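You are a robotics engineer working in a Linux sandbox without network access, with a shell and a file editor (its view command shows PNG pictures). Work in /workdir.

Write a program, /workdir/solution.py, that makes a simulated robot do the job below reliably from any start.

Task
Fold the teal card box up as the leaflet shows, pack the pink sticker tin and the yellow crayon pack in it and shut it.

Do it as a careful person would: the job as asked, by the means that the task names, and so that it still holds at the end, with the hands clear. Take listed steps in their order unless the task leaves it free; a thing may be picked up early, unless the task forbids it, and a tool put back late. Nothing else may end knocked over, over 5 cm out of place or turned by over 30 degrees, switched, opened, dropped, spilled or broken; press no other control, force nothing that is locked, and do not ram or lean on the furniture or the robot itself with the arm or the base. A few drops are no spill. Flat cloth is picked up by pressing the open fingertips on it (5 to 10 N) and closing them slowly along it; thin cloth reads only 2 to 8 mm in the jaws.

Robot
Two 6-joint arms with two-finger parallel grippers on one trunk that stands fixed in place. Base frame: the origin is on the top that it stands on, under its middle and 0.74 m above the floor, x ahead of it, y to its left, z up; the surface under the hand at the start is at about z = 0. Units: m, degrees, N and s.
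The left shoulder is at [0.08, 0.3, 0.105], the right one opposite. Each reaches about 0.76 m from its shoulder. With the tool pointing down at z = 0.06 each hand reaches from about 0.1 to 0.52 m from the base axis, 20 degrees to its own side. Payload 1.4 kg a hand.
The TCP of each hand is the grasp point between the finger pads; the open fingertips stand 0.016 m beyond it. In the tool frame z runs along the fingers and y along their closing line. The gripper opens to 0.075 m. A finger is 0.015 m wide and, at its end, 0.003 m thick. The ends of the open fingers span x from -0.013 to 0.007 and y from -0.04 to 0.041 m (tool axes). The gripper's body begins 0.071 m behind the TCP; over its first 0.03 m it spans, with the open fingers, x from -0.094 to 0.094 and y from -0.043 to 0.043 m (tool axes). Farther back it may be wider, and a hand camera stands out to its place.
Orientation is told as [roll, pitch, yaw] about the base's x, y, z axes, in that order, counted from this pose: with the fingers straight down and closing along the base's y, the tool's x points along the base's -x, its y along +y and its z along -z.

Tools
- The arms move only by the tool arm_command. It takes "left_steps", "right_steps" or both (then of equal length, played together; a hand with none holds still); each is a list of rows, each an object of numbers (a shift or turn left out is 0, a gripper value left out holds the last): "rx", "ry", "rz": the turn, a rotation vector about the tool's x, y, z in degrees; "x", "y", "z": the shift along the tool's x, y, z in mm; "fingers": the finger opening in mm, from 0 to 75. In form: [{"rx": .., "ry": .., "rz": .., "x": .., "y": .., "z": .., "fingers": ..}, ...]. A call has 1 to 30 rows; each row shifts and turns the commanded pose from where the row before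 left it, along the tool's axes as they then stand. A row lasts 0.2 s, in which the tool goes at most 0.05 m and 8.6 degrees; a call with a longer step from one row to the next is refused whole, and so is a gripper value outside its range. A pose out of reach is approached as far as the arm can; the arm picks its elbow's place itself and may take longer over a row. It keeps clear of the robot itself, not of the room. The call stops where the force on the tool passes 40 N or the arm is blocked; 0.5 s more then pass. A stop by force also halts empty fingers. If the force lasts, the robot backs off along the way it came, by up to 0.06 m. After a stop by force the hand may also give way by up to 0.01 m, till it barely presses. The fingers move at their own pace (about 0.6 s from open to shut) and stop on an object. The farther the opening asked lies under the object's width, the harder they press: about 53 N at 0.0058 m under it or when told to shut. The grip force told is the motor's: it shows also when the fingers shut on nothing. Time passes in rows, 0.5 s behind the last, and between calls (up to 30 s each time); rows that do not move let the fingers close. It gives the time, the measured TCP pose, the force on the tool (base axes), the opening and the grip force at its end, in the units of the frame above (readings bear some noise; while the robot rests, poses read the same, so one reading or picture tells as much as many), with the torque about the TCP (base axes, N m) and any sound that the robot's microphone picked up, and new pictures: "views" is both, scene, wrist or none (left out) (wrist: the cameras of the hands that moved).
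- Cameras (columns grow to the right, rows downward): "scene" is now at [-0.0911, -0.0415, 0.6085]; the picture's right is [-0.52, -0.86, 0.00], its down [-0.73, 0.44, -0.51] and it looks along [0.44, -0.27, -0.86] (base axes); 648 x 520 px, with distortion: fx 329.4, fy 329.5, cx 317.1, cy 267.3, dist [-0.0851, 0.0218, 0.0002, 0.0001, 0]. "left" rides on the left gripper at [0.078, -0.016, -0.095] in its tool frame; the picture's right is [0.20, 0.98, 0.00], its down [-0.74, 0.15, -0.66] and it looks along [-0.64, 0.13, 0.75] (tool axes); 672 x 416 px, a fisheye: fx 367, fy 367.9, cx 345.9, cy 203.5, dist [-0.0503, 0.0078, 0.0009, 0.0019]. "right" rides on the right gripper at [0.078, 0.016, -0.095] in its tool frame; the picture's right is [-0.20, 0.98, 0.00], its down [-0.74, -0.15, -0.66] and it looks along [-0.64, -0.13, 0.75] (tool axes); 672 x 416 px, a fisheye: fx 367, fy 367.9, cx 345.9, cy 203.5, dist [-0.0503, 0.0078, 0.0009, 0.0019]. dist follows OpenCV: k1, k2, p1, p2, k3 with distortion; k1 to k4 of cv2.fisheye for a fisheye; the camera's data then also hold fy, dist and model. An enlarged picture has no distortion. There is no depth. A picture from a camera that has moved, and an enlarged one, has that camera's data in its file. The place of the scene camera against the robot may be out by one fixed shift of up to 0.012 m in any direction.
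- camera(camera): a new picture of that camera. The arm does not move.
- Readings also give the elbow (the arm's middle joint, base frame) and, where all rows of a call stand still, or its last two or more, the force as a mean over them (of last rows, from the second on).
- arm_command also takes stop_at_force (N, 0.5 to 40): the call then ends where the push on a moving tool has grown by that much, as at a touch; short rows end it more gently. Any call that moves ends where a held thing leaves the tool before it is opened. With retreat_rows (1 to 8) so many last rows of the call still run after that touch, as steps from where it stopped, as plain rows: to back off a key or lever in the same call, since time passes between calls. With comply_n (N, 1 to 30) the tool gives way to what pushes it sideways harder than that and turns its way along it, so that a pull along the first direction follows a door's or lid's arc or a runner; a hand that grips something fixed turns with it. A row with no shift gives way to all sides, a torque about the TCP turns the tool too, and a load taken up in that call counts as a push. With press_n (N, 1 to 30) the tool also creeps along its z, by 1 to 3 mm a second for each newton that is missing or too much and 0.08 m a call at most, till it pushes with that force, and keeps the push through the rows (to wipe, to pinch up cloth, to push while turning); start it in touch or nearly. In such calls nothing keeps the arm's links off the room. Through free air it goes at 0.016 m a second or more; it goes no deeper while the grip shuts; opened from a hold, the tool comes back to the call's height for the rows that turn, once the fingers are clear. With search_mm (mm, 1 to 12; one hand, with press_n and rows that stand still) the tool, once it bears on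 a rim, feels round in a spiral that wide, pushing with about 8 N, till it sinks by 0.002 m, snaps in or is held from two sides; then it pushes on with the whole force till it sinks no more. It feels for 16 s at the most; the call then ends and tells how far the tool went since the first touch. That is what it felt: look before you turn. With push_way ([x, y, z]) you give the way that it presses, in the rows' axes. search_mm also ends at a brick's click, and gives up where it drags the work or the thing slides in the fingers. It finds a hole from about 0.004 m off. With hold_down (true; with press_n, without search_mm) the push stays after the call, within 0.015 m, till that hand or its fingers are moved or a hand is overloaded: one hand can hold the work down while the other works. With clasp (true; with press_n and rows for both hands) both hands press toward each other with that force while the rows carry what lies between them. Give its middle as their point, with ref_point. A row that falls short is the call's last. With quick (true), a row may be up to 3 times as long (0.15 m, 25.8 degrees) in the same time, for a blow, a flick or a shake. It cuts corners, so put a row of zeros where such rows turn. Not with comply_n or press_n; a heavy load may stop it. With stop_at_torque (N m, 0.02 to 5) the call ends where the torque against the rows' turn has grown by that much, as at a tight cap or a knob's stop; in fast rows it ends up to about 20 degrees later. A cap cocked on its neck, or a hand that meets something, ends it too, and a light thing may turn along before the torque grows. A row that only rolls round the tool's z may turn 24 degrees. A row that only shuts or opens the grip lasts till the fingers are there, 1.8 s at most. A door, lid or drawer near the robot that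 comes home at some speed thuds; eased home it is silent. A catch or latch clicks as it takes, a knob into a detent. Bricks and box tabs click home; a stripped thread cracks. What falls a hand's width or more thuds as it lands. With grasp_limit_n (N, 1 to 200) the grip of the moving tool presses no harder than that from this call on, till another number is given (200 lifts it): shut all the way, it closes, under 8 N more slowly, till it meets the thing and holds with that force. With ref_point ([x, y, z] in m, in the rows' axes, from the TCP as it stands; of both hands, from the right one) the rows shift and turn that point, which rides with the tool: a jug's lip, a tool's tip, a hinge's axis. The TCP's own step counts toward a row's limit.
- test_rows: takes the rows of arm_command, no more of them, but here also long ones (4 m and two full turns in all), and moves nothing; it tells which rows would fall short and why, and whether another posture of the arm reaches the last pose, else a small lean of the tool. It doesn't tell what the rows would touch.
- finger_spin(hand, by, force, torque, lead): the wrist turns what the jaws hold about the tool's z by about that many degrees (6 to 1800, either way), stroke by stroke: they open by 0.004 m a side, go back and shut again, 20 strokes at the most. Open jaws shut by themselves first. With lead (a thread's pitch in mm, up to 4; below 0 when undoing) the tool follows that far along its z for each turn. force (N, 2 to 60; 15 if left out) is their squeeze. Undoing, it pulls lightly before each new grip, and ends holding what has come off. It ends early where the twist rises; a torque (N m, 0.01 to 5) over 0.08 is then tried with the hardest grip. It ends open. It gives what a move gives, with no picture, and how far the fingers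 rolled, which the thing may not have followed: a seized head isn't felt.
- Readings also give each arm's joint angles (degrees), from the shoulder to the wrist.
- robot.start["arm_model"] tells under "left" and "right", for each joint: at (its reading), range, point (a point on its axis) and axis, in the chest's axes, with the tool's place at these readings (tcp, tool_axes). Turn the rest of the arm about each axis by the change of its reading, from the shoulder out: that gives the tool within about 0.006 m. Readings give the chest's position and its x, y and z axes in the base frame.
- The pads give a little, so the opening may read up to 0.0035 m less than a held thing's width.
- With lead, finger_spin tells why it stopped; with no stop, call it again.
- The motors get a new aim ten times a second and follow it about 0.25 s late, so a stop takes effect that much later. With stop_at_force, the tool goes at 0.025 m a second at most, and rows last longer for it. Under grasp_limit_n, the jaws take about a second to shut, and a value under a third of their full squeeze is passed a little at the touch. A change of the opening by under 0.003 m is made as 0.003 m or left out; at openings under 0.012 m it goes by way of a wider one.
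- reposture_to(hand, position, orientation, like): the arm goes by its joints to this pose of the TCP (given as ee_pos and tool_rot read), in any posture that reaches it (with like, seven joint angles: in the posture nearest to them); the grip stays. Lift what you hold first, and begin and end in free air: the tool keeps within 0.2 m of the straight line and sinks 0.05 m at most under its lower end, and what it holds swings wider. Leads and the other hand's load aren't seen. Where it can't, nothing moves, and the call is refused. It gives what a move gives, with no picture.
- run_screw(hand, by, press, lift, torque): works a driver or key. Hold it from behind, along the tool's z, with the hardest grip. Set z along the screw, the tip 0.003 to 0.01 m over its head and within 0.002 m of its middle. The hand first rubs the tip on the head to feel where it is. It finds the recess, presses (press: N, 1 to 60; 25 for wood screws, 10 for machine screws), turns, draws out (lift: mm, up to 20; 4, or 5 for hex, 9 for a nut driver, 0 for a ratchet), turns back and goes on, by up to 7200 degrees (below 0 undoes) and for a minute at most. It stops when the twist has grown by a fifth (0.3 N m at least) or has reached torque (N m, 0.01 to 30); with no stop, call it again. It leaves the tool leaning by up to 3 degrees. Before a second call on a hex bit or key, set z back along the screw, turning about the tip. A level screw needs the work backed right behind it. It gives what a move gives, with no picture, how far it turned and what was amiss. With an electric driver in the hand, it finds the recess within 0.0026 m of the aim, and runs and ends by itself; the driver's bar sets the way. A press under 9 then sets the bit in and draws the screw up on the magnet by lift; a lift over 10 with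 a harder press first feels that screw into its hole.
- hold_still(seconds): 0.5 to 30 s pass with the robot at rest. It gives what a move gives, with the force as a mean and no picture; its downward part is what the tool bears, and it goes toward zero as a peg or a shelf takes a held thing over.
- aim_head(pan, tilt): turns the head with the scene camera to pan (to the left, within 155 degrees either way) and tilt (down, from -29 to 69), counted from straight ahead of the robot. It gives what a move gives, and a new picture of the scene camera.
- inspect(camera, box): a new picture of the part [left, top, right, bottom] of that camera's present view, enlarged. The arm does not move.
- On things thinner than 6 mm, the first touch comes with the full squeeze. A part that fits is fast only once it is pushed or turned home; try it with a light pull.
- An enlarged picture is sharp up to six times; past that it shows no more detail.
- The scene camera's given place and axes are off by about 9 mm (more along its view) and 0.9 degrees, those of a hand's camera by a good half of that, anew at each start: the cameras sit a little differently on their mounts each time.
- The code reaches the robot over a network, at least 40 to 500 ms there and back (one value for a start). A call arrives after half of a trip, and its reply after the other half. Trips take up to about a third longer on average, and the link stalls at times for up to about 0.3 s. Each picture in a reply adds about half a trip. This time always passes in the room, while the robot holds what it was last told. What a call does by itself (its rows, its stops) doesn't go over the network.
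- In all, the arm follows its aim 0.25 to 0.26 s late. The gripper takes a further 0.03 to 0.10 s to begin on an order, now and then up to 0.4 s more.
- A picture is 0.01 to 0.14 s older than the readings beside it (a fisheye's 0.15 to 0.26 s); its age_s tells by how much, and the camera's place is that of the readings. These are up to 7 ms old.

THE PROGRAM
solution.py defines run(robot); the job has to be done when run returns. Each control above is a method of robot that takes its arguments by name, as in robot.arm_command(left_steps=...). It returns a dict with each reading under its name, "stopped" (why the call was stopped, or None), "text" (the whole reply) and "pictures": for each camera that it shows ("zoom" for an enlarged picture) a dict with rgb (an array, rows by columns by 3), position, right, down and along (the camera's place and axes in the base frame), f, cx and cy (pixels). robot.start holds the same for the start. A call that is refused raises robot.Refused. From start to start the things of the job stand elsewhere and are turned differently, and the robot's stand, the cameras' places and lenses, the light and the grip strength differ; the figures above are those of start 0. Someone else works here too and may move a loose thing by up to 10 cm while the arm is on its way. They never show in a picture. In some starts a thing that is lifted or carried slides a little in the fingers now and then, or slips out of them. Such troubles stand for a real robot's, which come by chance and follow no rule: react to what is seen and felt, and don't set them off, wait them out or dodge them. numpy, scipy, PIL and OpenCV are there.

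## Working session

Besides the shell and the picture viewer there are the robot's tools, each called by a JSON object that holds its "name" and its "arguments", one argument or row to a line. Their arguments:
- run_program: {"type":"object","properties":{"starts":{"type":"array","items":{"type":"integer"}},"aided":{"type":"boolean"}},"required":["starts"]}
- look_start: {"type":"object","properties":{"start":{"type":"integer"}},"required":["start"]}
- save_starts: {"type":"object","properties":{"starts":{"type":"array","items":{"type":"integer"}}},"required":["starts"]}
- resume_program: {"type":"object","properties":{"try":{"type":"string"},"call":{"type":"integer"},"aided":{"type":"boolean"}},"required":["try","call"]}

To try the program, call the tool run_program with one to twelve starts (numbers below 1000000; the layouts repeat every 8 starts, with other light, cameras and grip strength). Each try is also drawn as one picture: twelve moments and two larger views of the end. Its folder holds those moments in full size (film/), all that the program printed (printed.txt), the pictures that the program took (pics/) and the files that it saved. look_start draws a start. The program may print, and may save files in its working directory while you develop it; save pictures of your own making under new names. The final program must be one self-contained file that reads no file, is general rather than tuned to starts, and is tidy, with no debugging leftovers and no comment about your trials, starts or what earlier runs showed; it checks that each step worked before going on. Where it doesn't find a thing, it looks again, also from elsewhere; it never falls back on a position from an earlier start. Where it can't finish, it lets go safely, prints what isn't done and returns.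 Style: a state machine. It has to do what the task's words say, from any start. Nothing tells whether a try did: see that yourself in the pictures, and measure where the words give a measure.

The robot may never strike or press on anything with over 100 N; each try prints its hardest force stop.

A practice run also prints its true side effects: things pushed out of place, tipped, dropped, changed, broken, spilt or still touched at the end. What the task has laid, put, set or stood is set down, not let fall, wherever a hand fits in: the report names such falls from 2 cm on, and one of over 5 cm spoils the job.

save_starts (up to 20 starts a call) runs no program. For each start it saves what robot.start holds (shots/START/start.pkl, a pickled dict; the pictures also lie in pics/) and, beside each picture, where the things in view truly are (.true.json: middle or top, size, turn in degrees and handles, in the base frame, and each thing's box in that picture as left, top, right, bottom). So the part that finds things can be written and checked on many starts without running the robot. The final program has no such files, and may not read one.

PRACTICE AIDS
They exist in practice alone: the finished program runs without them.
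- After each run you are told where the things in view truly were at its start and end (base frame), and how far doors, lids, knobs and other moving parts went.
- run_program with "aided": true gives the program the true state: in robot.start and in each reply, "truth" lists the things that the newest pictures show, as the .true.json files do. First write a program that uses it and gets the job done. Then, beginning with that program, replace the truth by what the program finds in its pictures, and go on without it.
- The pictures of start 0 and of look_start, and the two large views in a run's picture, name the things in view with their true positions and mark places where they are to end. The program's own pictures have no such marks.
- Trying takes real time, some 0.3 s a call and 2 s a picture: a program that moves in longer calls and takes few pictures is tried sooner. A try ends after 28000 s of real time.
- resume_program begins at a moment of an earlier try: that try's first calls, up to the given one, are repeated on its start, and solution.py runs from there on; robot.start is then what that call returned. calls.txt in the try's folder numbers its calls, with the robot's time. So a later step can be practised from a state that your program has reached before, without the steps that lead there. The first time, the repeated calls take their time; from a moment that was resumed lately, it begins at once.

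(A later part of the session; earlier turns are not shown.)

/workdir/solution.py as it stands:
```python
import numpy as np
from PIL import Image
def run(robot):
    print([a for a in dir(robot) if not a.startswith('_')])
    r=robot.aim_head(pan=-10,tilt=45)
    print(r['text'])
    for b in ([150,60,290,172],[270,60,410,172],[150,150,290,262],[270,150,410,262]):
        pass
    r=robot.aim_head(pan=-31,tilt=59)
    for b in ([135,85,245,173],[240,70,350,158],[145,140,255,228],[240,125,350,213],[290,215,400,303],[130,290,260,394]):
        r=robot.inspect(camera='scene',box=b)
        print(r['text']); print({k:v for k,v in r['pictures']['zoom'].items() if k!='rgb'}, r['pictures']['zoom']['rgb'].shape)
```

View /tmp/m0.png

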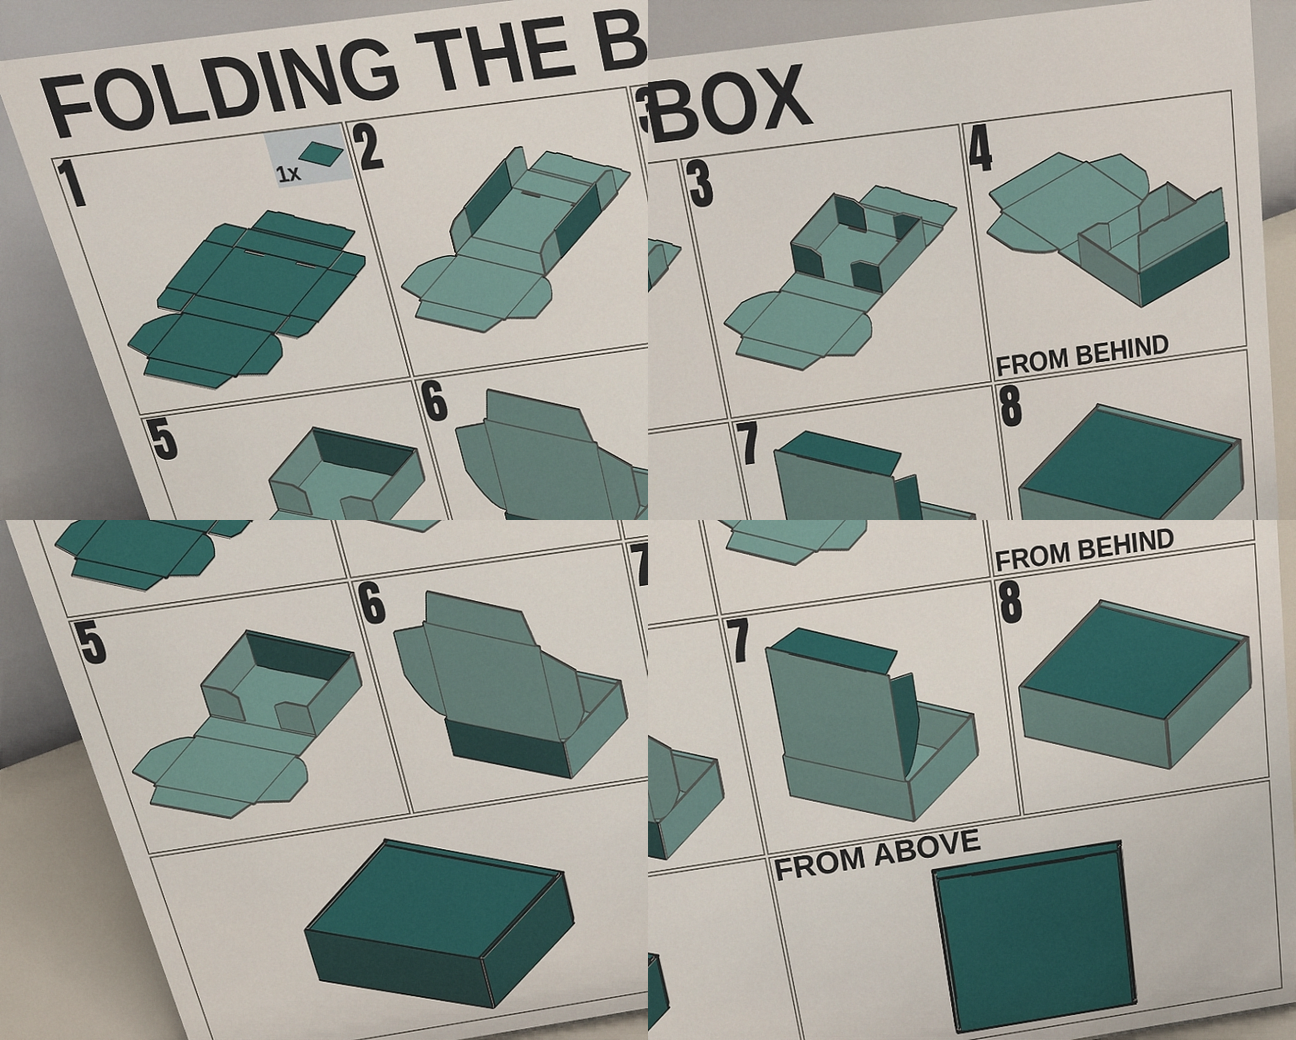

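View /tmp/m1.png

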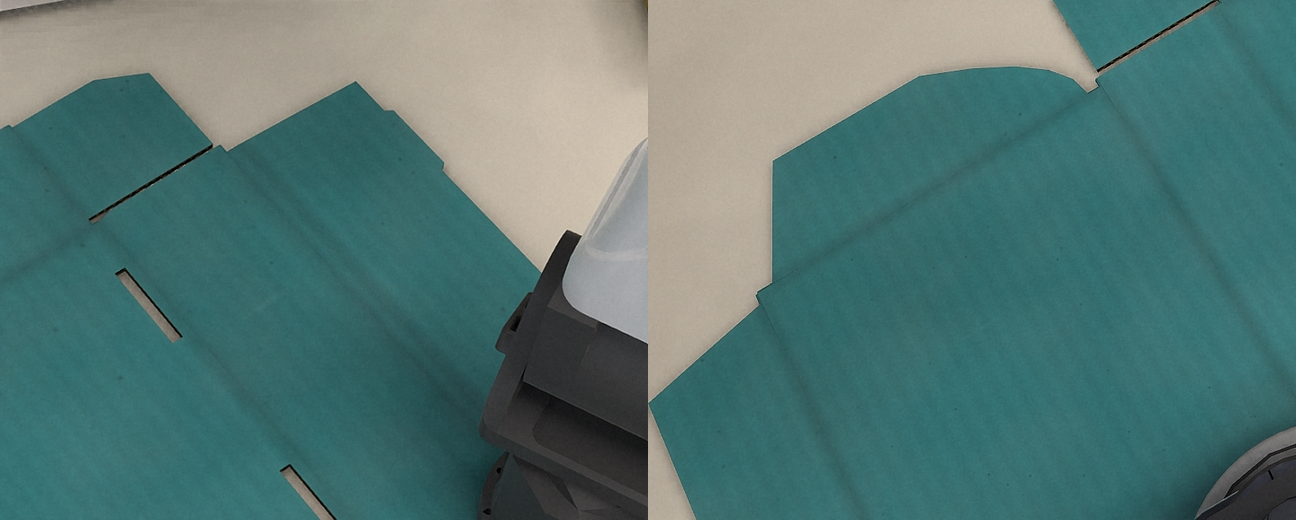

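```bash
mkdir -p /workdir/dev; cd /workdir; cat > dev/cam.py <<'E'
import numpy as np, cv2, json
from PIL import Image
def load(p):
    c=json.load(open(p.replace('.png','.json')))
    c['rgb']=np.array(Image.open(p).convert('RGB'))
    return c
def project(c,P):
    P=np.asarray(P,float)
    d=P-np.array(c['position'])
    x=d@np.array(c['right']);y=d@np.array(c['down']);z=d@np.array(c['along'])
    k=c.get('dist'); f=c['f']; fy=c.get('fy',f)
    if c.get('model')=='fisheye':
        r=np.hypot(x,y)+1e-12; t=np.arctan2(r,z); t2=t*t
        td=t*(1+t2*(k[0]+t2*(k[1]+t2*(k[2]+t2*k[3]))))
        a,b=x/r*td,y/r*td
        bad=t>1.35
    else:
        bad=z<0.02
        z=np.maximum(z,0.02); a,b=x/z,y/z
        if k is not None:
            r2=a*a+b*b; s=1+r2*(k[0]+r2*(k[1]+r2*k[4]))
            a,b=a*s+2*k[2]*a*b+k[3]*(r2+2*a*a), b*s+k[2]*(r2+2*b*b)+2*k[3]*a*b
    uv=np.stack([a*f+c['cx'],b*fy+c['cy']],-1)
    uv[bad]=-1e4
    return uv
def topview(c,x0=-0.15,x1=0.75,y0=-0.75,y1=0.65,res=0.002,z=0.0):
    X,Y=np.meshgrid(np.arange(x1,x0,-res),np.arange(y1,y0,-res),indexing='ij')
    uv=project(c,np.stack([X,Y,np.full_like(X,z)],-1)).astype(np.float32)
    return cv2.remap(c['rgb'],uv[...,0],uv[...,1],cv2.INTER_LINEAR)
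E
python3 -c "
import sys; sys.path.insert(0,'dev')
from cam import *
import glob
ims=[]
for i in range(8):
    c=load(f'shots/{i}/pics/000_scene.png')
    t=topview(c,res=0.0025)
    P=lambda x,y:(int((0.65-y)/0.0025),int((0.75-x)/0.0025))
    for x in np.arange(0,0.71,0.1):
        for y in np.arange(-0.7,0.61,0.1): cv2.circle(t,P(x,y),1,(255,0,0),-1)
    cv2.circle(t,P(0.2,0),4,(255,0,0),1)
    cv2.putText(t,str(i),(5,20),0,0.7,(255,255,0),2)
    ims.append(t)
    for s in (i,i+8):
      for f in glob.glob(f'shots/{s}/pics/*.true.json'):
        for t in json.load(open(f))['things']:
            if 'leaflet' in t['name']: print(s,t)
Image.fromarray(np.vstack([np.hstack(ims[k*2:k*2+2]) for k in range(4)])).save('/tmp/m0.png')
"
```

```text
1 {'name': 'card box leaflet', 'centre': [0.497, 0.256, 0.133], 'size': [0.42, 0.193, 0.265], 'yaw': -96.0, 'tilt': 0, 'foot_top_z': [0.0, 0.265], 'box': [79, 22, 300, 186]}
1 {'name': 'card box leaflet', 'centre': [0.497, 0.256, 0.133], 'size': [0.42, 0.193, 0.265], 'yaw': -96.0, 'tilt': 0, 'foot_top_z': [0.0, 0.265], 'box': [629, -9, 744, 216]}
1 {'name': 'card box leaflet', 'centre': [0.497, 0.256, 0.133], 'size': [0.42, 0.193, 0.265], 'yaw': -96.0, 'tilt': 0, 'foot_top_z': [0.0, 0.265], 'box': [-31, -31, 537, 561]}
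9 {'name': 'card box leaflet', 'centre': [0.497, 0.256, 0.133], 'size': [0.42, 0.193, 0.265], 'yaw': -96.0, 'tilt': 0, 'foot_top_z': [0.0, 0.265], 'box': [38, -12, 306, 160]}
9 {'name': 'card box leaflet', 'centre': [0.497, 0.256, 0.133], 'size': [0.42, 0.193, 0.265], 'yaw': -96.0, 'tilt': 0, 'foot_top_z': [0.0, 0.265], 'box': [625, -11, 744, 217]}
9 {'name': 'card box leaflet', 'centre': [0.497, 0.256, 0.133], 'size': [0.42, 0.193, 0.265], 'yaw': -96.0, 'tilt': 0, 'foot_top_z': [0.0, 0.265], 'box': [-34, -22, 531, 553]}
2 {'name': 'card box leaflet', 'centre': [0.459, 0.308, 0.133], 'size': [0.42, 0.193, 0.265], 'yaw': -76.0, 'tilt': 0, 'foot_top_z': [0.0, 0.265], 'box': [127, -10, 366, 152]}
2 {'name': 'card box leaflet', 'centre': [0.459, 0.308, 0.133], 'size': [0.42, 0.193, 0.265], 'yaw': -76.0, 'tilt': 0, 'foot_top_z': [0.0, 0.265], 'box': [677, 46, 744, 208]}
2 {'name': 'card box leaflet', 'centre': [0.459, 0.308, 0.133], 'size': [0.42, 0.193, 0.265], 'yaw': -76.0, 'tilt': 0, 'foot_top_z': [0.0, 0.265], 'box': [40, 134, 637, 480]}
10 {'name': 'card box leaflet', 'centre': [0.459, 0.308, 0.133], 'size': [0.42, 0.193, 0.265], 'yaw': -76.0, 'tilt': 0, 'foot_top_z': [0.0, 0.265], 'box': [87, 44, 305, 220]}
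10 {'name': 'card box leaflet', 'centre': [0.459, 0.308, 0.133], 'size': [0.42, 0.193, 0.265], 'yaw': -76.0, 'tilt': 0, 'foot_top_z': [0.0, 0.265], 'box': [676, 40, 744, 203]}
10 {'name': 'card box leaflet', 'centre': [0.459, 0.308, 0.133], 'size': [0.42, 0.193, 0.265], 'yaw': -76.0, 'tilt': 0, 'foot_top_z': [0.0, 0.265], 'box': [28, 135, 645, 488]}
3 {'name': 'card box leaflet', 'centre': [0.52, 0.224, 0.133], 'size': [0.42, 0.193, 0.265], 'yaw': -87.0, 'tilt': 0, 'foot_top_z': [0.0, 0.265], 'box': [112, 10, 319, 168]}
3 {'name': 'card box leaflet', 'centre': [0.52, 0.224, 0.133], 'size': [0.42, 0.193, 0.265], 'yaw': -87.0, 'tilt': 0, 'foot_top_z': [0.0, 0.265], 'box': [613, 59, 735, 359]}
3 {'name': 'card box leaflet', 'centre': [0.52, 0.224, 0.133], 'size': [0.42, 0.193, 0.265], 'yaw': -87.0, 'tilt': 0, 'foot_top_z': [0.0, 0.265], 'box': [-47, 79, 561, 548]}
11 {'name': 'card box leaflet', 'centre': [0.52, 0.224, 0.133], 'size': [0.42, 0.193, 0.265], 'yaw': -87.0, 'tilt': 0, 'foot_top_z': [0.0, 0.265], 'box': [56, -12, 305, 168]}
11 {'name': 'card box leaflet', 'centre': [0.52, 0.224, 0.133], 'size': [0.42, 0.193, 0.265], 'yaw': -87.0, 'tilt': 0, 'foot_top_z': [0.0, 0.265], 'box': [600, 49, 734, 386]}
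11 {'name': 'card box leaflet', 'centre': [0.52, 0.224, 0.133], 'size': [0.42, 0.193, 0.265], 'yaw': -87.0, 'tilt': 0, 'foot_top_z': [0.0, 0.265], 'box': [-45, 66, 585, 557]}
4 {'name': 'card box leaflet', 'centre': [0.49, 0.146, 0.133], 'size': [0.42, 0.193, 0.265], 'yaw': -71.0, 'tilt': 0, 'foot_top_z': [0.0, 0.265], 'box': [186, 69, 359, 219]}
4 {'name': 'card box leaflet', 'centre': [0.49, 0.146, 0.133], 'size': [0.42, 0.193, 0.265], 'yaw': -71.0, 'tilt': 0, 'foot_top_z': [0.0, 0.265], 'box': [566, -7, 725, 474]}
4 {'name': 'card box leaflet', 'centre': [0.49, 0.146, 0.133], 'size': [0.42, 0.193, 0.265], 'yaw': -71.0, 'tilt': 0, 'foot_top_z': [0.0, 0.265], 'box': [-46, 91, 385, 534]}
12 {'name': 'card box leaflet', 'centre': [0.49, 0.146, 0.133], 'size': [0.42, 0.193, 0.265], 'yaw': -71.0, 'tilt': 0, 'foot_top_z': [0.0, 0.265], 'box': [47, -5, 303, 226]}
12 {'name': 'card box leaflet', 'centre': [0.49, 0.146, 0.133], 'size': [0.42, 0.193, 0.265], 'yaw': -71.0, 'tilt': 0, 'foot_top_z': [0.0, 0.265], 'box': [571, -16, 723, 461]}
12 {'name': 'card box leaflet', 'centre': [0.49, 0.146, 0.133], 'size': [0.42, 0.193, 0.265], 'yaw': -71.0, 'tilt': 0, 'foot_top_z': [0.0, 0.265], 'box': [-41, 87, 384, 526]}
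5 {'name': 'card box leaflet', 'centre': [0.527, -0.08, 0.133], 'size': [0.42, 0.193, 0.265], 'yaw': -83.0, 'tilt': 0, 'foot_top_z': [0.0, 0.265], 'box': [-21, 34, 262, 274]}
5 {'name': 'card box leaflet', 'centre': [0.527, -0.08, 0.133], 'size': [0.42, 0.193, 0.265], 'yaw': -83.0, 'tilt': 0, 'foot_top_z': [0.0, 0.265], 'box': [510, 212, 744, 517]}
5 {'name': 'card box leaflet', 'centre': [0.527, -0.08, 0.133], 'size': [0.42, 0.193, 0.265], 'yaw': -83.0, 'tilt': 0, 'foot_top_z': [0.0, 0.265], 'box': [-44, 45, 225, 551]}
13 {'name': 'card box leaflet', 'centre': [0.527, -0.08, 0.133], 'size': [0.42, 0.193, 0.265], 'yaw': -83.0, 'tilt': 0, 'foot_top_z': [0.0, 0.265], 'box': [0, 52, 262, 275]}
13 {'name': 'card box leaflet', 'centre': [0.527, -0.08, 0.133], 'size': [0.42, 0.193, 0.265], 'yaw': -83.0, 'tilt': 0, 'foot_top_z': [0.0, 0.265], 'box': [521, 215, 744, 519]}
13 {'name': 'card box leaflet', 'centre': [0.527, -0.08, 0.133], 'size': [0.42, 0.193, 0.265], 'yaw': -83.0, 'tilt': 0, 'foot_top_z': [0.0, 0.265], 'box': [-44, 45, 234, 578]}
6 {'name': 'card box leaflet', 'centre': [0.515, -0.027, 0.133], 'size': [0.42, 0.193, 0.265], 'yaw': -98.0, 'tilt': 0, 'foot_top_z': [0.0, 0.265], 'box': [-17, 4, 287, 236]}
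6 {'name': 'card box leaflet', 'centre': [0.515, -0.027, 0.133], 'size': [0.42, 0.193, 0.265], 'yaw': -98.0, 'tilt': 0, 'foot_top_z': [0.0, 0.265], 'box': [546, 248, 742, 511]}
6 {'name': 'card box leaflet', 'centre': [0.515, -0.027, 0.133], 'size': [0.42, 0.193, 0.265], 'yaw': -98.0, 'tilt': 0, 'foot_top_z': [0.0, 0.265], 'box': [-40, 7, 261, 596]}
14 {'name': 'card box leaflet', 'centre': [0.515, -0.027, 0.133], 'size': [0.42, 0.193, 0.265], 'yaw': -98.0, 'tilt': 0, 'foot_top_z': [0.0, 0.265], 'box': [-19, 155, 240, 360]}
14 {'name': 'card box leaflet', 'centre': [0.515, -0.027, 0.133], 'size': [0.42, 0.193, 0.265], 'yaw': -98.0, 'tilt': 0, 'foot_top_z': [0.0, 0.265], 'box': [546, 246, 742, 514]}
14 {'name': 'card box leaflet', 'centre': [0.515, -0.027, 0.133], 'size': [0.42, 0.193, 0.265], 'yaw': -98.0, 'tilt': 0, 'foot_top_z': [0.0, 0.265], 'box': [-40, 2, 257, 594]}
7 {'name': 'card box leaflet', 'centre': [0.46, -0.025, 0.133], 'size': [0.42, 0.193, 0.265], 'yaw': -54.0, 'tilt': 0, 'foot_top_z': [0.0, 0.265], 'box': [17, 172, 249, 400]}
7 {'name': 'card box leaflet', 'centre': [0.46, -0.025, 0.133], 'size': [0.42, 0.193, 0.265], 'yaw': -54.0, 'tilt': 0, 'foot_top_z': [0.0, 0.265], 'box': [541, 112, 741, 494]}
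7 {'name': 'card box leaflet', 'centre': [0.46, -0.025, 0.133], 'size': [0.42, 0.193, 0.265], 'yaw': -54.0, 'tilt': 0, 'foot_top_z': [0.0, 0.265], 'box': [31, -130, 331, 346]}
15 {'name': 'card box leaflet', 'centre': [0.46, -0.025, 0.133], 'size': [0.42, 0.193, 0.265], 'yaw': -54.0, 'tilt': 0, 'foot_top_z': [0.0, 0.265], 'box': [-19, 147, 203, 396]}
15 {'name': 'card box leaflet', 'centre': [0.46, -0.025, 0.133], 'size': [0.42, 0.193, 0.265], 'yaw': -54.0, 'tilt': 0, 'foot_top_z': [0.0, 0.265], 'box': [553, 121, 741, 495]}
15 {'name': 'card box leaflet', 'centre': [0.46, -0.025, 0.133], 'size': [0.42, 0.193, 0.265], 'yaw': -54.0, 'tilt': 0, 'foot_top_z': [0.0, 0.265], 'box': [30, -135, 334, 350]}
```

View /tmp/m0.png

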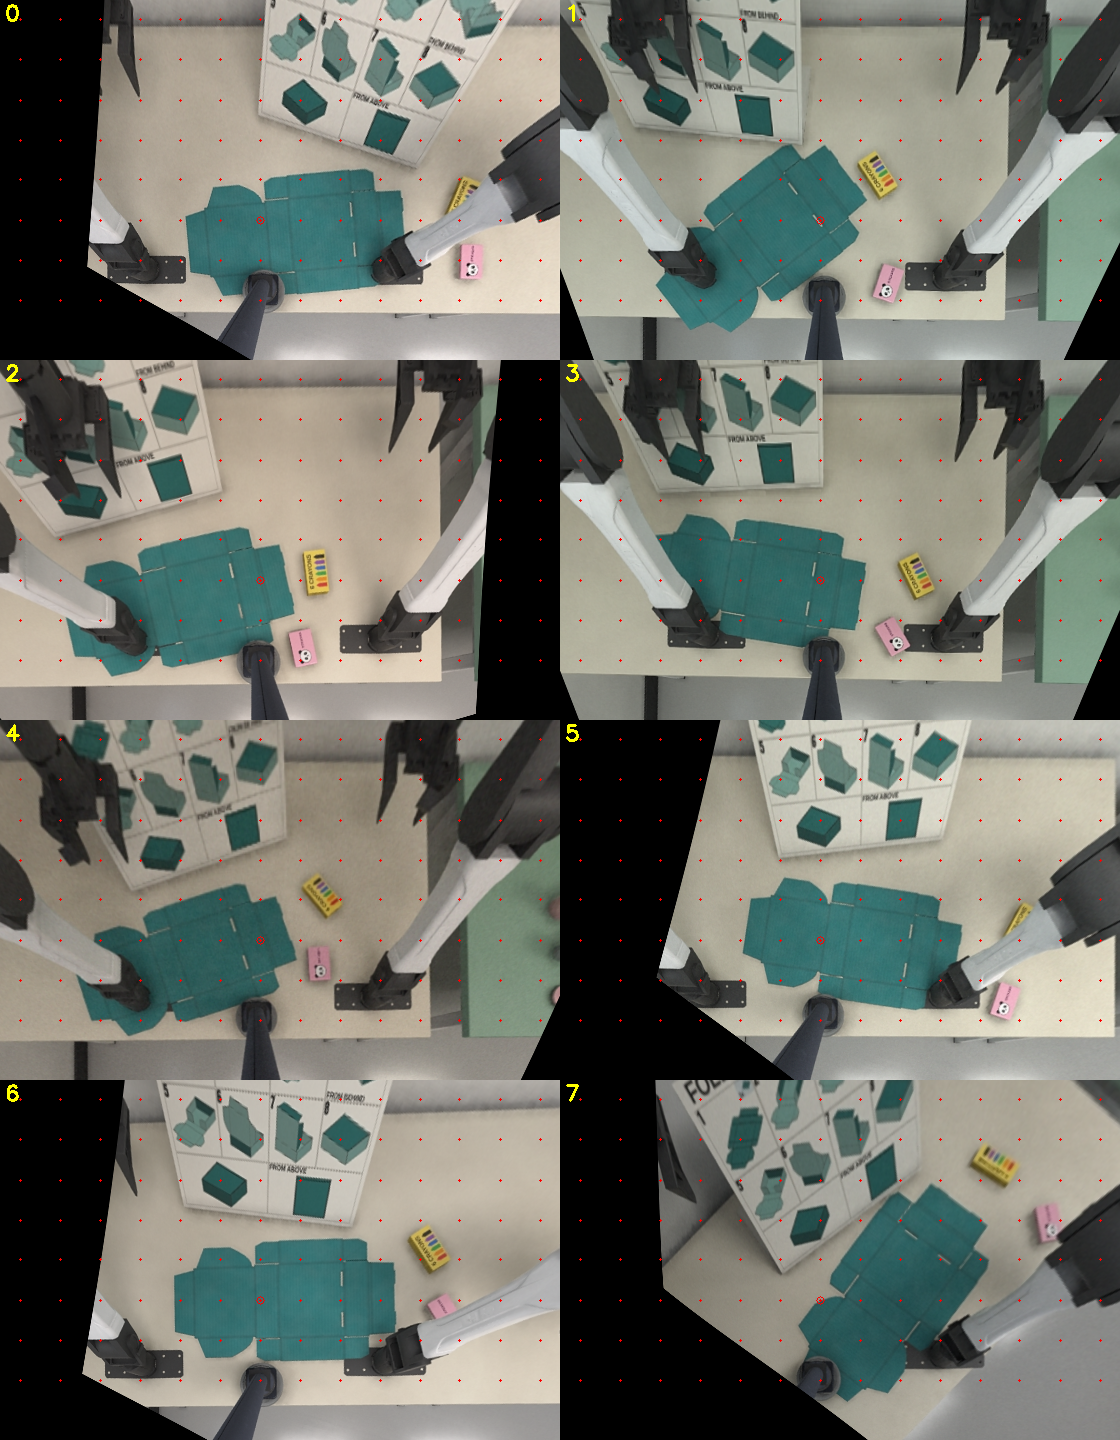

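```bash
cd /workdir; cat > dev/lib0.py <<'E'
import numpy as np, pickle
from scipy.spatial.transform import Rotation as Rot
np.set_printoptions(precision=4,suppress=True,linewidth=160)
R0=np.diag([-1.,1.,-1.])
def rpy(r,p,y): return Rot.from_euler('xyz',[r,p,y],degrees=True).as_matrix()@R0
def to_rpy(R): return Rot.from_matrix(R@R0.T).as_euler('xyz',degrees=True)
def rv(v): return Rot.from_rotvec(np.radians(v)).as_matrix()
def pose_of(r,h): return np.array(r[h+'_ee_pos'],float), rpy(*r[h+'_tool_rot'])
class Bot:
    def __init__(s,robot):
        s.r=robot; s.last=robot.start; s.log=[]
        s.cmd={h:pose_of(s.last,h) for h in('left','right')}
        s.truth={}
        s.note(robot.start)
    def note(s,r):
        if 'left_ee_pos' in r: s.last=r
        tr=r.get('truth') or []
        if isinstance(tr,dict): tr=tr.get('things',[])
        s.seen=[t['name'] for t in tr]
        for t in tr: s.truth[t['name']]=t
        s.log.append({k:v for k,v in r.items() if k not in('pictures','text')})
        return r
    def save(s): pickle.dump(s.log,open('log.pkl','wb'))
    def rows(s,h,way,step=0.03,turn=7.0):
        p,R=s.cmd[h]; out=[]
        for w in way:
            q=np.array(w[0],float) if w[0] is not None else p; S=w[1] if w[1] is not None else R
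            g=w[2] if len(w)>2 else None
            rot=Rot.from_matrix(R.T@S).as_rotvec(degrees=True)
            n=max(1,int(np.ceil(max(np.linalg.norm(q-p)/step,np.linalg.norm(rot)/turn)-1e-6)))
            d=(q-p)/n
            for i in range(n):
                t=R.T@d*1000; r=rot/n
                row=dict(x=t[0],y=t[1],z=t[2],rx=r[0],ry=r[1],rz=r[2])
                if g is not None: row['fingers']=g
                out.append(({k:float(v) for k,v in row.items()},p+d,R@rv(r))); p=p+d; R=R@rv(r)
        return out
    def go(s,h,way,step=0.03,turn=7.0,**kw):
        rows=s.rows(h,way,step,turn)
        for i in range(0,len(rows),30):
            c=rows[i:i+30]; k=dict(kw)
            if i+30<len(rows): k.pop('views',None)
            r=s.note(s.r.arm_command(**{h+'_steps':[x[0] for x in c]},**k))
            s.cmd[h]=c[-1][1:]
            if r['stopped']:
                s.cmd[h]=pose_of(r,h); break
        return r
    def show(s,h,tag=''):
        r=s.last; p,R=pose_of(r,h); c,C=s.cmd[h]
        print(tag,h[0],'t%.1f'%r['time_s'],'p',p,'err',np.round((p-c)*1000,1),'rot',np.round(Rot.from_matrix(R@C.T).as_rotvec(degrees=True),1),'F',r[h+'_ft_force'],'gap',r[h+'_finger_gap'],r['stopped'] or '')
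    def angles(s):
        b=s.truth.get('teal card box',{})
        print('   box',b.get('centre'),b.get('yaw'),b.get('tilt'),{n[14:]:s.truth[n]['now'] for n in s.seen if 'now' in s.truth[n] and abs(s.truth[n]['now'])>0.4})
E
cat > dev/e1.py <<'E'
def run(robot):
    b=Bot(robot)
    print(type(robot.start['truth']))
    h='left'
    for i in range(3):
        b.go(h,[(None,None)]); b.show(h,'zero')
    b.go(h,[([0.3,0.3,0.2],rpy(0,0,0))]); b.show(h)
    for i in range(3):
        b.go(h,[(None,None)]); b.show(h,'zero')
    r=b.go(h,[([0.22,0.05,0.2],rpy(0,0,0))]); b.show(h); print(r['text'])
    for i in range(4):
        b.go(h,[(b.cmd[h][0]+[0,0,-0.002],None)]); b.show(h,'small')
    b.note(robot.aim_head(pan=10,tilt=50))
    def shot():
        c=b.note(robot.camera(camera='scene'))['pictures']['scene']
        p,R=pose_of(b.last,h); d=p-R[:,2]*0.06-c['position']
        u=c['cx']+c['f']*(d@c['right'])/(d@c['along']); v=c['cy']+c['f']*(d@c['down'])/(d@c['along'])
        robot.inspect(camera='scene',box=[int(u-110),int(v-88),int(u+110),int(v+88)])
    for R,g in ((rpy(0,-45,0),75),(rpy(0,-45,0),0),(rpy(-90,0,0),0),(rpy(-90,0,0),75),(rpy(-90,0,0)@rv([0,0,90]),75),(rpy(-90,0,0)@rv([0,0,90]),0)):
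        b.go(h,[([0.22,0.0,0.2],R,g)]+[(None,None)]*3); b.show(h); print(b.last[h+'_joint angles'])
        shot()
    b.save()
E
cat > dev/mk.sh <<'E'
#!/bin/bash
cd /workdir; cat "$@" > solution.py; python3 -m py_compile solution.py
E
chmod +x dev/mk.sh; dev/mk.sh dev/lib0.py dev/e1.py
cat > dev/mont.py <<'E'
import sys,glob
from PIL import Image, ImageDraw
def mont(fs,cols=3,scale=1.0,out='/tmp/m0.png',crop=None):
    ims=[Image.open(f).convert('RGB') for f in fs]
    if crop: ims=[i.crop(crop) for i in ims]
    W=int(max(i.size[0] for i in ims)*scale);H=int(max(i.size[1] for i in ims)*scale)
    rows=(len(ims)+cols-1)//cols
    o=Image.new('RGB',(W*cols,H*rows))
    for k,(i,f) in enumerate(zip(ims,fs)):
        i=i.resize((int(i.size[0]*scale),int(i.size[1]*scale)),Image.LANCZOS)
        ImageDraw.Draw(i).text((3,3),f.split('/')[-1][:-4],fill=(255,0,0))
        o.paste(i,((k%cols)*W,(k//cols)*H))
    o.save(out)
if __name__=='__main__':
    mont(sys.argv[3:],int(sys.argv[1]),float(sys.argv[2]))
E
```

```text
(no output)
```

{"name": "run_program", "arguments": {
  "starts": [6],
  "aided": true
}}

```text
start 6: the program ran to its end; ended at 29 s after 31 calls; force stops 0; side effects: none; picture: runs/003_start6/film.png
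truly, at the start (base frame, m): teal card box middle [0.214, -0.122, 0.002], turned 1.0 degrees; pink sticker tin middle [0.169, -0.439, 0.009], turned 30.0 degrees; teal card box inside top [0.214, -0.12, 0.003], turned 1.0 degrees; yellow crayon pack middle [0.328, -0.404, 0.008], turned 32.0 degrees; teal card box right lid wing middle [0.321, 0.099, 0.002], turned to 0.0 degrees (shut 90.0, open 0.0); teal card box lid flap middle [0.211, 0.196, 0.002], turned to 0.0 degrees (shut 90.0, open 0.0); teal card box lid middle [0.212, 0.095, 0.002], turned to 0.0 degrees (shut 90.0, open 0.0); teal card box right back ear middle [0.334, -0.013, 0.002], turned to 0.0 degrees (shut 90.0, open 0.0); card box leaflet middle [0.515, -0.027, 0.133], turned -98.0 degrees; teal card box left lid wing middle [0.102, 0.097, 0.002], turned to 0.0 degrees (shut 90.0, open 0.0); teal card box back wall middle [0.213, -0.011, 0.002], turned to -0.0 degrees (shut 90.0, open 0.0); teal card box inner wall middle [0.216, -0.297, 0.002], turned to -0.0 degrees (shut 90.0, open 0.0); teal card box wall top middle [0.216, -0.265, 0.002], turned to -0.0 degrees (shut 90.0, open 0.0); teal card box left front ear middle [0.095, -0.231, 0.002], turned to -0.0 degrees (shut 90.0, open 0.0); teal card box right side middle [0.335, -0.12, 0.002], turned to -0.0 degrees (shut 90.0, open 0.0); teal card box front wall middle [0.215, -0.232, 0.002], turned to -0.0 degrees (shut 90.0, open 0.0)
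truly, at the end (base frame, m): teal card box middle [0.214, -0.122, 0.002], turned 1.0 degrees; pink sticker tin middle [0.169, -0.439, 0.009], turned 30.0 degrees; teal card box inside top [0.214, -0.12, 0.003], turned 1.0 degrees; yellow crayon pack middle [0.328, -0.404, 0.008], turned 32.0 degrees; teal card box back wall middle [0.213, -0.011, 0.002], turned to -0.0 degrees (shut 90.0, open 0.0); teal card box right back ear middle [0.334, -0.013, 0.002], turned to 0.0 degrees (shut 90.0, open 0.0); teal card box lid middle [0.212, 0.095, 0.002], turned to 0.0 degrees (shut 90.0, open 0.0); teal card box right lid wing middle [0.321, 0.099, 0.002], turned to 0.0 degrees (shut 90.0, open 0.0); teal card box right side middle [0.335, -0.12, 0.002], turned to -0.0 degrees (shut 90.0, open 0.0); teal card box left back ear middle [0.093, -0.015, 0.002], turned to 0.0 degrees (shut 90.0, open 0.0); teal card box left lid wing middle [0.102, 0.097, 0.002], turned to 0.0 degrees (shut 90.0, open 0.0); teal card box lid flap middle [0.211, 0.196, 0.002], turned to 0.0 degrees (shut 90.0, open 0.0); card box leaflet middle [0.515, -0.027, 0.133], turned -98.0 degrees; teal card box left side middle [0.094, -0.123, 0.002], turned to 0.0 degrees (shut 90.0, open 0.0); teal card box right front ear middle [0.336, -0.228, 0.002], turned to -0.0 degrees (shut 90.0, open 0.0); teal card box front wall middle [0.215, -0.232, 0.002], turned to -0.0 degrees (shut 90.0, open 0.0)
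truly, parts that move: teal card box right lid wing turns from 90 (shut) to 0 (open) degrees: 0 at the start, 0 to 0 on the way, 0 at the end; teal card box lid flap turns from 90 (shut) to 0 (open) degrees: 0 at the start, 0 to 0 on the way, 0 at the end; teal card box lid turns from 90 (shut) to 0 (open) degrees: 0 at the start, 0 to 0 on the way, 0 at the end; teal card box right back ear turns from 90 (shut) to 0 (open) degrees: 0 at the start, 0 to 0 on the way, 0 at the end; teal card box left lid wing turns from 90 (shut) to 0 (open) degrees: 0 at the start, 0 to 0 on the way, 0 at the end; teal card box back wall turns from 90 (shut) to 0 (open) degrees: -0 at the start, -0 to -0 on the way, -0 at the end; teal card box inner wall turns from 90 (shut) to 0 (open) degrees: -0 at the start, -0 to -0 on the way, -0 at the end; teal card box wall top turns from 90 (shut) to 0 (open) degrees: -0 at the start, -0 to -0 on the way, -0 at the end
.1752] err [ 30.8  -1.5 -24.8] rot [-0.2 -1.6  0.1] F [1.1, 0.8, -0.3] gap 0.0751 
 l t8.2 p [0.2551 0.0627 0.1738] err [ 35.1  12.7 -26.2] rot [-1.7 -1.5 -0. ] F [0.6, -0.2, -0.1] gap 0.0751 
time_s: 8.2
left_ee_pos: [0.2551, 0.0627, 0.1738]
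left_tool_rot: [-1.7, -1.5, 0.0]
left_ft_force: [0.6, -0.2, -0.1]
left_ft_torque: [-0.13, -0.09, 0.0]
left_finger_gap: 0.0751
left_gripper_force: 0.1
left_joint angles: [44.7, 13.3, 0.0, 78.3, 86.1, 89.8, 44.7]
left_elbow: [0.1168, 0.2431, 0.3618]
left hand out of reach, approached as far as the arm can: row 9 (row 9: joint 4 at its end (1 is at the shoulder); short by 0.02 m and 0.0 degrees)
right_ee_pos: [0.0861, -0.6386, 0.1311]
right_tool_rot: [-0.5, 0.1, -0.2]
right_ft_force: [-0.1, 0.1, -0.4]
right_ft_torque: [-0.01, 0.03, 0.01]
right_finger_gap: 0.0751
right_gripper_force: 0.0
right_joint angles: [-78.2, 15.8, 0.0, 85.2, 78.6, 90.2, -78.0]
right_elbow: [0.079, -0.3902, 0.3592]
left joints allow a turn about the tool's z of: [20.0, -70.0]
chest position: [0.0001, 0.0, 0.1048]
chest axes: [[1.0, 0.0, 0.0], [0.0, 1.0, 0.0], [0.0, 0.0, 1.0]]
head pan, tilt: [-29.6, 65.2]
small l t8.9 p [0.254  0.064  0.1715] err [ 34.   14.  -26.5] rot [-1.4 -1.1 -0. ] F [1.9, -1.3, 1.2] gap 0.0751 
small l t9.7 p [0.2519 0.0658 0.1698] err [ 31.9  15.8 -26.2] rot [-1.  -0.8 -0. ] F [2.4, -1.5, 0.7] gap 0.0751 
small l t10.4 p [0.2508 0.0673 0.1676] err [ 30.8  17.3 -26.4] rot [-0.7 -0.5 -0. ] F [0.9, -1.3, 0.3] gap 0.0751 
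small l t11.1 p [0.2494 0.0676 0.1658] err [ 29.4  17.6 -26.2] rot [-0.5 -0.2 -0. ] F [1.7, -2.0, 1.1] gap 0.0751 
 l t15.2 p [0.2495 0.0188 0.1728] err [ 29.5  18.8 -27.2] rot [-0.1 -0.2 -0.3] F [0.3, -2.1, 0.2] gap 0.0751 
[69.9, 0.7, 0.0, 98.1, 62.0, 131.7, 62.4]
 l t17.1 p [0.2498 0.0183 0.1739] err [ 29.8  18.3 -26.1] rot [-0.2 -0.4  0.1] F [-0.4, 0.4, -0.2] gap 0.0 
[70.0, 0.8, 0.0, 97.8, 62.2, 132.0, 62.8]
 l t21.4 p [0.2508 0.0174 0.1752] err [ 30.8  17.4 -24.8] rot [-0.3 -0.8  0.5] F [-0.5, -0.7, 1.2] gap 0.0 
[26.4, 1.4, 0.0, 153.0, -65.1, 26.9, 89.9]
 l t23.3 p [0.2503 0.0177 0.1749] err [ 30.3  17.7 -25.1] rot [-0.3 -0.3 -0. ] F [-0.4, -0.2, 0.7] gap 0.0748 
[26.3, 1.8, 0.0, 152.9, -65.4, 26.4, 90.3]
 l t27.2 p [0.2504 0.018  0.1748] err [ 30.4  18.  -25.2] rot [-0.2 -0.1 -0.1] F [0.5, -0.6, 0.2] gap 0.0748 
[31.2, -18.2, 0.0, 155.1, -47.4, 31.2, 0.2]
 l t29.1 p [0.2503 0.0181 0.1743] err [ 30.3  18.1 -25.7] rot [-0.1 -0.5 -0. ] F [0.7, 0.2, 0.1] gap 0.0 
[31.2, -18.2, 0.0, 155.2, -47.3, 31.2, -0.2]
```

```bash
cd /workdir; head -12 runs/003_start6/printed.txt; python3 dev/mont.py 3 0.8 runs/003_start6/pics/*zoom.png
```

```text
<class 'list'>
zero l t0.8 p [0.3996 0.2976 0.1127] err [ 0.  -0.2  0. ] rot [-0.1 -0.  -0. ] F [0.2, 0.2, -0.1] gap 0.0751 
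zero l t1.5 p [0.3996 0.2976 0.1127] err [ 0.  -0.2  0. ] rot [-0.1 -0.  -0. ] F [-0.4, 0.0, 0.4] gap 0.0751 
zero l t2.2 p [0.3996 0.2976 0.1127] err [ 0.  -0.2  0. ] rot [-0.1 -0.  -0. ] F [-0.1, 0.4, 0.1] gap 0.0751 
 l t3.6 p [0.3308 0.2985 0.1752] err [ 30.8  -1.5 -24.8] rot [-0.2 -1.6  0.1] F [1.9, 0.6, 1.2] gap 0.0751 
zero l t4.3 p [0.3308 0.2985 0.1752] err [ 30.8  -1.5 -24.8] rot [-0.2 -1.6  0.1] F [1.0, -0.7, 0.5] gap 0.0751 
zero l t5.1 p [0.3308 0.2985 0.1752] err [ 30.8  -1.5 -24.8] rot [-0.2 -1.6  0.1] F [2.0, -1.0, 0.2] gap 0.0751 
zero l t5.8 p [0.3308 0.2985 0.1752] err [ 30.8  -1.5 -24.8] rot [-0.2 -1.6  0.1] F [1.1, 0.8, -0.3] gap 0.0751 
 l t8.2 p [0.2551 0.0627 0.1738] err [ 35.1  12.7 -26.2] rot [-1.7 -1.5 -0. ] F [0.6, -0.2, -0.1] gap 0.0751 
time_s: 8.2
left_ee_pos: [0.2551, 0.0627, 0.1738]
left_tool_rot: [-1.7, -1.5, 0.0]
```

View /tmp/m0.png

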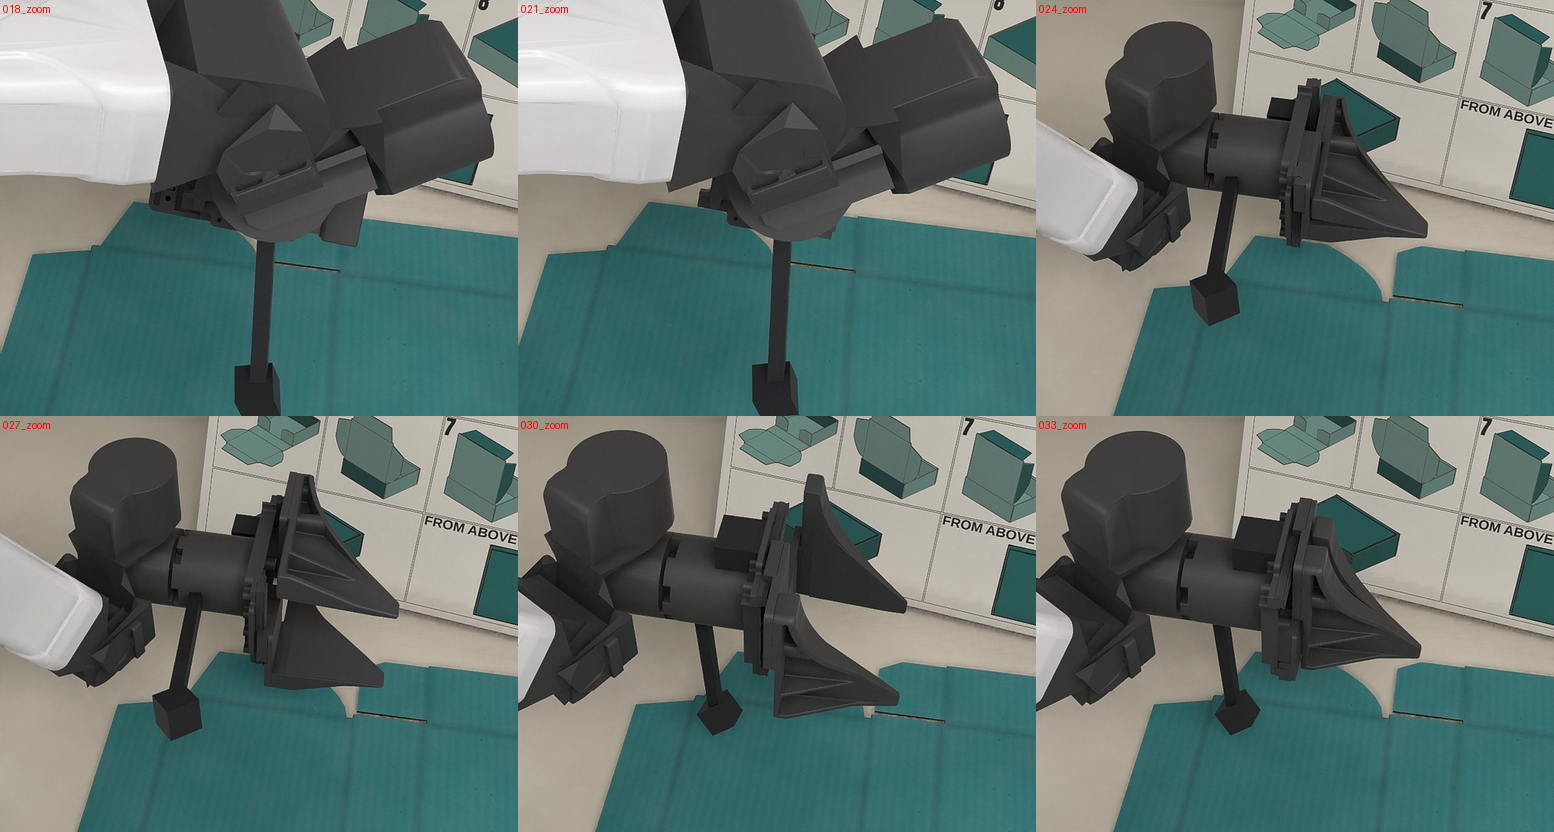

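```bash
cd /workdir; cat > dev/kin.py <<'E'
import numpy as np, math
BASE={'left':np.array([0.06,0.3]),'right':np.array([0.06,-0.3])}
L1,L2,L3,LZ,LX,SH_R,SH_Z,BEND=0.264,0.2522,0.0739,0.1665,0.0441,0.02,0.105,13.76
LIM=np.array([[-148,173],[-88,118],[2,175],[-88,88],[2,178],[-118,118]],float)
def ik(h,p,R):
    W=np.asarray(p)-R[:,2]*LZ-R[:,0]*LX
    d=W[:2]-BASE[h]; az=math.atan2(d[1],d[0]); r=math.hypot(*d)
    er=np.array([math.cos(az),math.sin(az),0]); et=np.array([-er[1],er[0],0]); ez=np.array([0,0,1.])
    z=R[:,2]; zr,zt,zz=z@er,z@et,z[2]
    s=math.atan2(zr,zz)%(2*math.pi)
    if s>1.75*math.pi: s-=2*math.pi
    j5=math.degrees(math.acos(max(-1,min(1,zt))))
    a=er*math.sin(s)+ez*math.cos(s); n=er*math.cos(s)-ez*math.sin(s)
    j6=math.degrees(math.atan2(R[:,0]@np.cross(z,n),R[:,0]@n))
    qr=r-SH_R-L3*math.sin(s); qz=W[2]-SH_Z-L3*math.cos(s)
    D=math.hypot(qr,qz); c=(D*D-L1*L1-L2*L2)/(2*L1*L2)
    over=max(0,abs(c)-1); e=math.acos(max(-1,min(1,c)))
    j2=math.atan2(qr,qz)-math.atan2(L2*math.sin(e),L1+L2*math.cos(e))
    j3=math.degrees(e)+BEND; j2=math.degrees(j2)
    q=np.array([math.degrees(az),j2,j3,math.degrees(s)-j2-j3,j5,j6])
    sg=-1 if h=='left' else 1
    q[0]*=sg
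    if h=='right': q[4]=180-q[4]; q[5]=-q[5]
    m=min((q-LIM[:,0]).min(),(LIM[:,1]-q).min(),math.degrees(e)-15)-over*500
    S=np.array([*BASE[h],SH_Z])+er*SH_R
    E=S+L1*(er*math.sin(math.radians(j2))+ez*math.cos(math.radians(j2)))
    return q,m,(S,E,W-a*L3,W,n)
E
python3 -c "
import sys; sys.path.insert(0,'dev')
from kin import *; from lib0 import *
L=pickle.load(open('runs/003_start6/log.pkl','rb'))
for r in L[:1]+L[4::4]:
  for h in ('left','right')[:2 if r is L[0] else 1]:
    q,m,_=ik(h,*pose_of(r,h)); print(h,np.round(q,1),round(m,1),r[h+'_joint angles'],_[1],r[h+'_elbow'])
print([len(r.get('truth',[])) for r in L])
"
```

```text
left [ 0.3 24.7 77.1 77.9 90.1 -0.4] 10.1 [0.3, 24.7, 0.0, 77.2, 77.8, 89.9, 0.4] [0.1904 0.2994 0.3448] [0.19, 0.2989, 0.3453]
right [-78.2  15.9  85.   78.7  89.8  78.1] 9.3 [-78.2, 15.8, 0.0, 85.2, 78.6, 90.2, -78.0] [ 0.0789 -0.3905  0.3589] [0.079, -0.3902, 0.3592]
left [ 0.2  9.  83.1 86.3 90.2 -0.3] 1.7 [0.2, 8.9, 0.0, 83.3, 86.2, 89.8, 0.3] [0.1212 0.2998 0.3658] [0.1212, 0.2998, 0.3661]
left [ 44.7  13.3  78.2  86.2  90.2 -44.7] 1.8 [44.7, 13.3, 0.0, 78.3, 86.1, 89.8, 44.7] [0.1175 0.2431 0.3619] [0.1168, 0.2431, 0.3618]
left [ 44.8  12.9  80.8  85.8  90.2 -44.8] 2.2 [44.8, 12.9, 0.0, 80.9, 85.7, 89.8, 44.8] [0.1161 0.2443 0.3623] [0.1159, 0.2439, 0.362]
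left [ 70.    0.8  97.7  62.3  48.  -62.8] 25.7 [70.0, 0.8, 0.0, 97.8, 62.2, 132.0, 62.8] [0.0681 0.2776 0.369 ] [0.068, 0.2782, 0.3689]
left [ 26.3   1.8 152.8 -65.3 153.7 -90.3] 22.2 [26.3, 1.8, 0.0, 152.9, -65.4, 26.4, 90.3] [0.0853 0.2875 0.3689] [0.0851, 0.287, 0.3689]
left [ 31.3 -18.3 155.2 -47.2 148.7   0.2] 19.8 [31.2, -18.2, 0.0, 155.2, -47.3, 31.2, -0.2] [0.0064 0.3326 0.3557] [0.0069, 0.332, 0.3559]
[16, 16, 16, 16, 16, 16, 16, 16, 16, 16, 16, 16, 16, 16, 16, 16, 16, 16, 16, 16, 16, 16, 16, 16, 16, 16]
```

```bash
cd /workdir; sed -i "s/    if h=='right': q\[4\]=180-q\[4\]; q\[5\]=-q\[5\]/    q[4]=180-q[4]; q[5]=-q[5]/" dev/kin.py
cat >> dev/lib0.py <<'E'
TIP=np.array([-0.003,0,0.016])
def Rz(a): return rv([0,0,a])
def tool(yaw,lean_to=0,lean=0):
    """tool turned by yaw, body leaning by lean toward azimuth lean_to"""
    a=np.radians(lean_to); ax=np.array([-np.sin(a),np.cos(a),0])
    return rv(ax*lean)@rpy(0,0,yaw)
def at(tip,R,g=None,off=TIP): return (np.array(tip,float)-R@off,R,g)
def chk(b,h,way):
    ms=[ik(h,x[1],x[2])[1] for x in b.rows(h,way)]
    if min(ms)<1: print('REACH',h,np.round(ms,0))
    return way
def zoom(b,P,w=80):
    c=b.scene; d=np.array(P)-c['position']
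    a,e=(d@c['right'])/(d@c['along']),(d@c['down'])/(d@c['along']); k=c['dist']; r2=a*a+e*e; s=1+k[0]*r2+k[1]*r2*r2
    u=c['cx']+c['f']*a*s; v=c['cy']+c['f']*e*s
    u=np.clip(u,w,648-w); v=np.clip(v,w*.8,520-w*.8)
    return b.note(b.r.inspect(camera='scene',box=[int(u-w),int(v-w*.8),int(u+w),int(v+w*.8)]))
def frame(b):
    t=b.truth['teal card box']; c=np.array([*t['centre'][:2],0]); 
    yaw=t['yaw']
    return (lambda u,v,z: c+Rz(yaw)@np.array([u,v,z])),yaw
E
cat > dev/e2.py <<'E'
def run(robot):
    b=Bot(robot); B,yaw=frame(b)
    b.scene=b.note(robot.aim_head(pan=-35,tilt=68))['pictures']['scene']
    RL=tool(-45,60,25)
    b.go('left',chk(b,'left',[at([0.28,0.1,0.12],RL,0),at(B(0.02,0.05,0.06),RL),at(B(0.02,0.05,0.02),RL)])); b.show('left')
    b.go('left',[at(B(0.02,0.05,-0.012),RL)],step=0.004,stop_at_force=6); b.show('left','touch')
    r=b.go('left',[(None,None)]*5,press_n=10,hold_down=True,push_way=list(map(float,RL.T@[0,0,-1]))); b.show('left','hold'); print(r['text'][-600:])
    RR=tool(90,180,25)
    h='right'
    b.go(h,chk(b,h,[at([0.3,-0.45,0.13],tool(0),0),at([0.25,-0.2,0.13],tool(45)),at(B(-0.165,0,0.06),RR),at(B(-0.165,0,0.015),RR)])); b.show(h)
    print(b.last['right_joint angles'])
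    b.go(h,[at(B(-0.165,0,-0.012),RR)],step=0.003,stop_at_force=5); b.show(h,'touch')
    p,R=pose_of(b.last,h); print('tip',p+R@TIP); z0=(p+R@TIP)[2]
    zoom(b,B(-0.12,0,0.03))
    for i in range(2):
        b.go(h,[(None,None)]); b.show(h,'zero')
    for u in (-0.158,-0.152,-0.146,-0.141):
        b.go(h,[at(B(u,0,z0-0.001),RR)],step=0.003); b.show(h,str(u)); b.angles()
    zoom(b,B(-0.12,0,0.03)); b.angles()
    for a in (10,20,35,50,70):
        t=np.radians(a)
        b.go(h,[at(B(-0.091-0.050*np.cos(t),0,z0+0.050*np.sin(t)),RR)],step=0.004); b.show(h,str(a)); b.angles()
        zoom(b,B(-0.12,0,0.03)); b.angles()
    b.save()
E
dev/mk.sh dev/lib0.py dev/kin.py dev/e2.py
```

```text
(no output)
```

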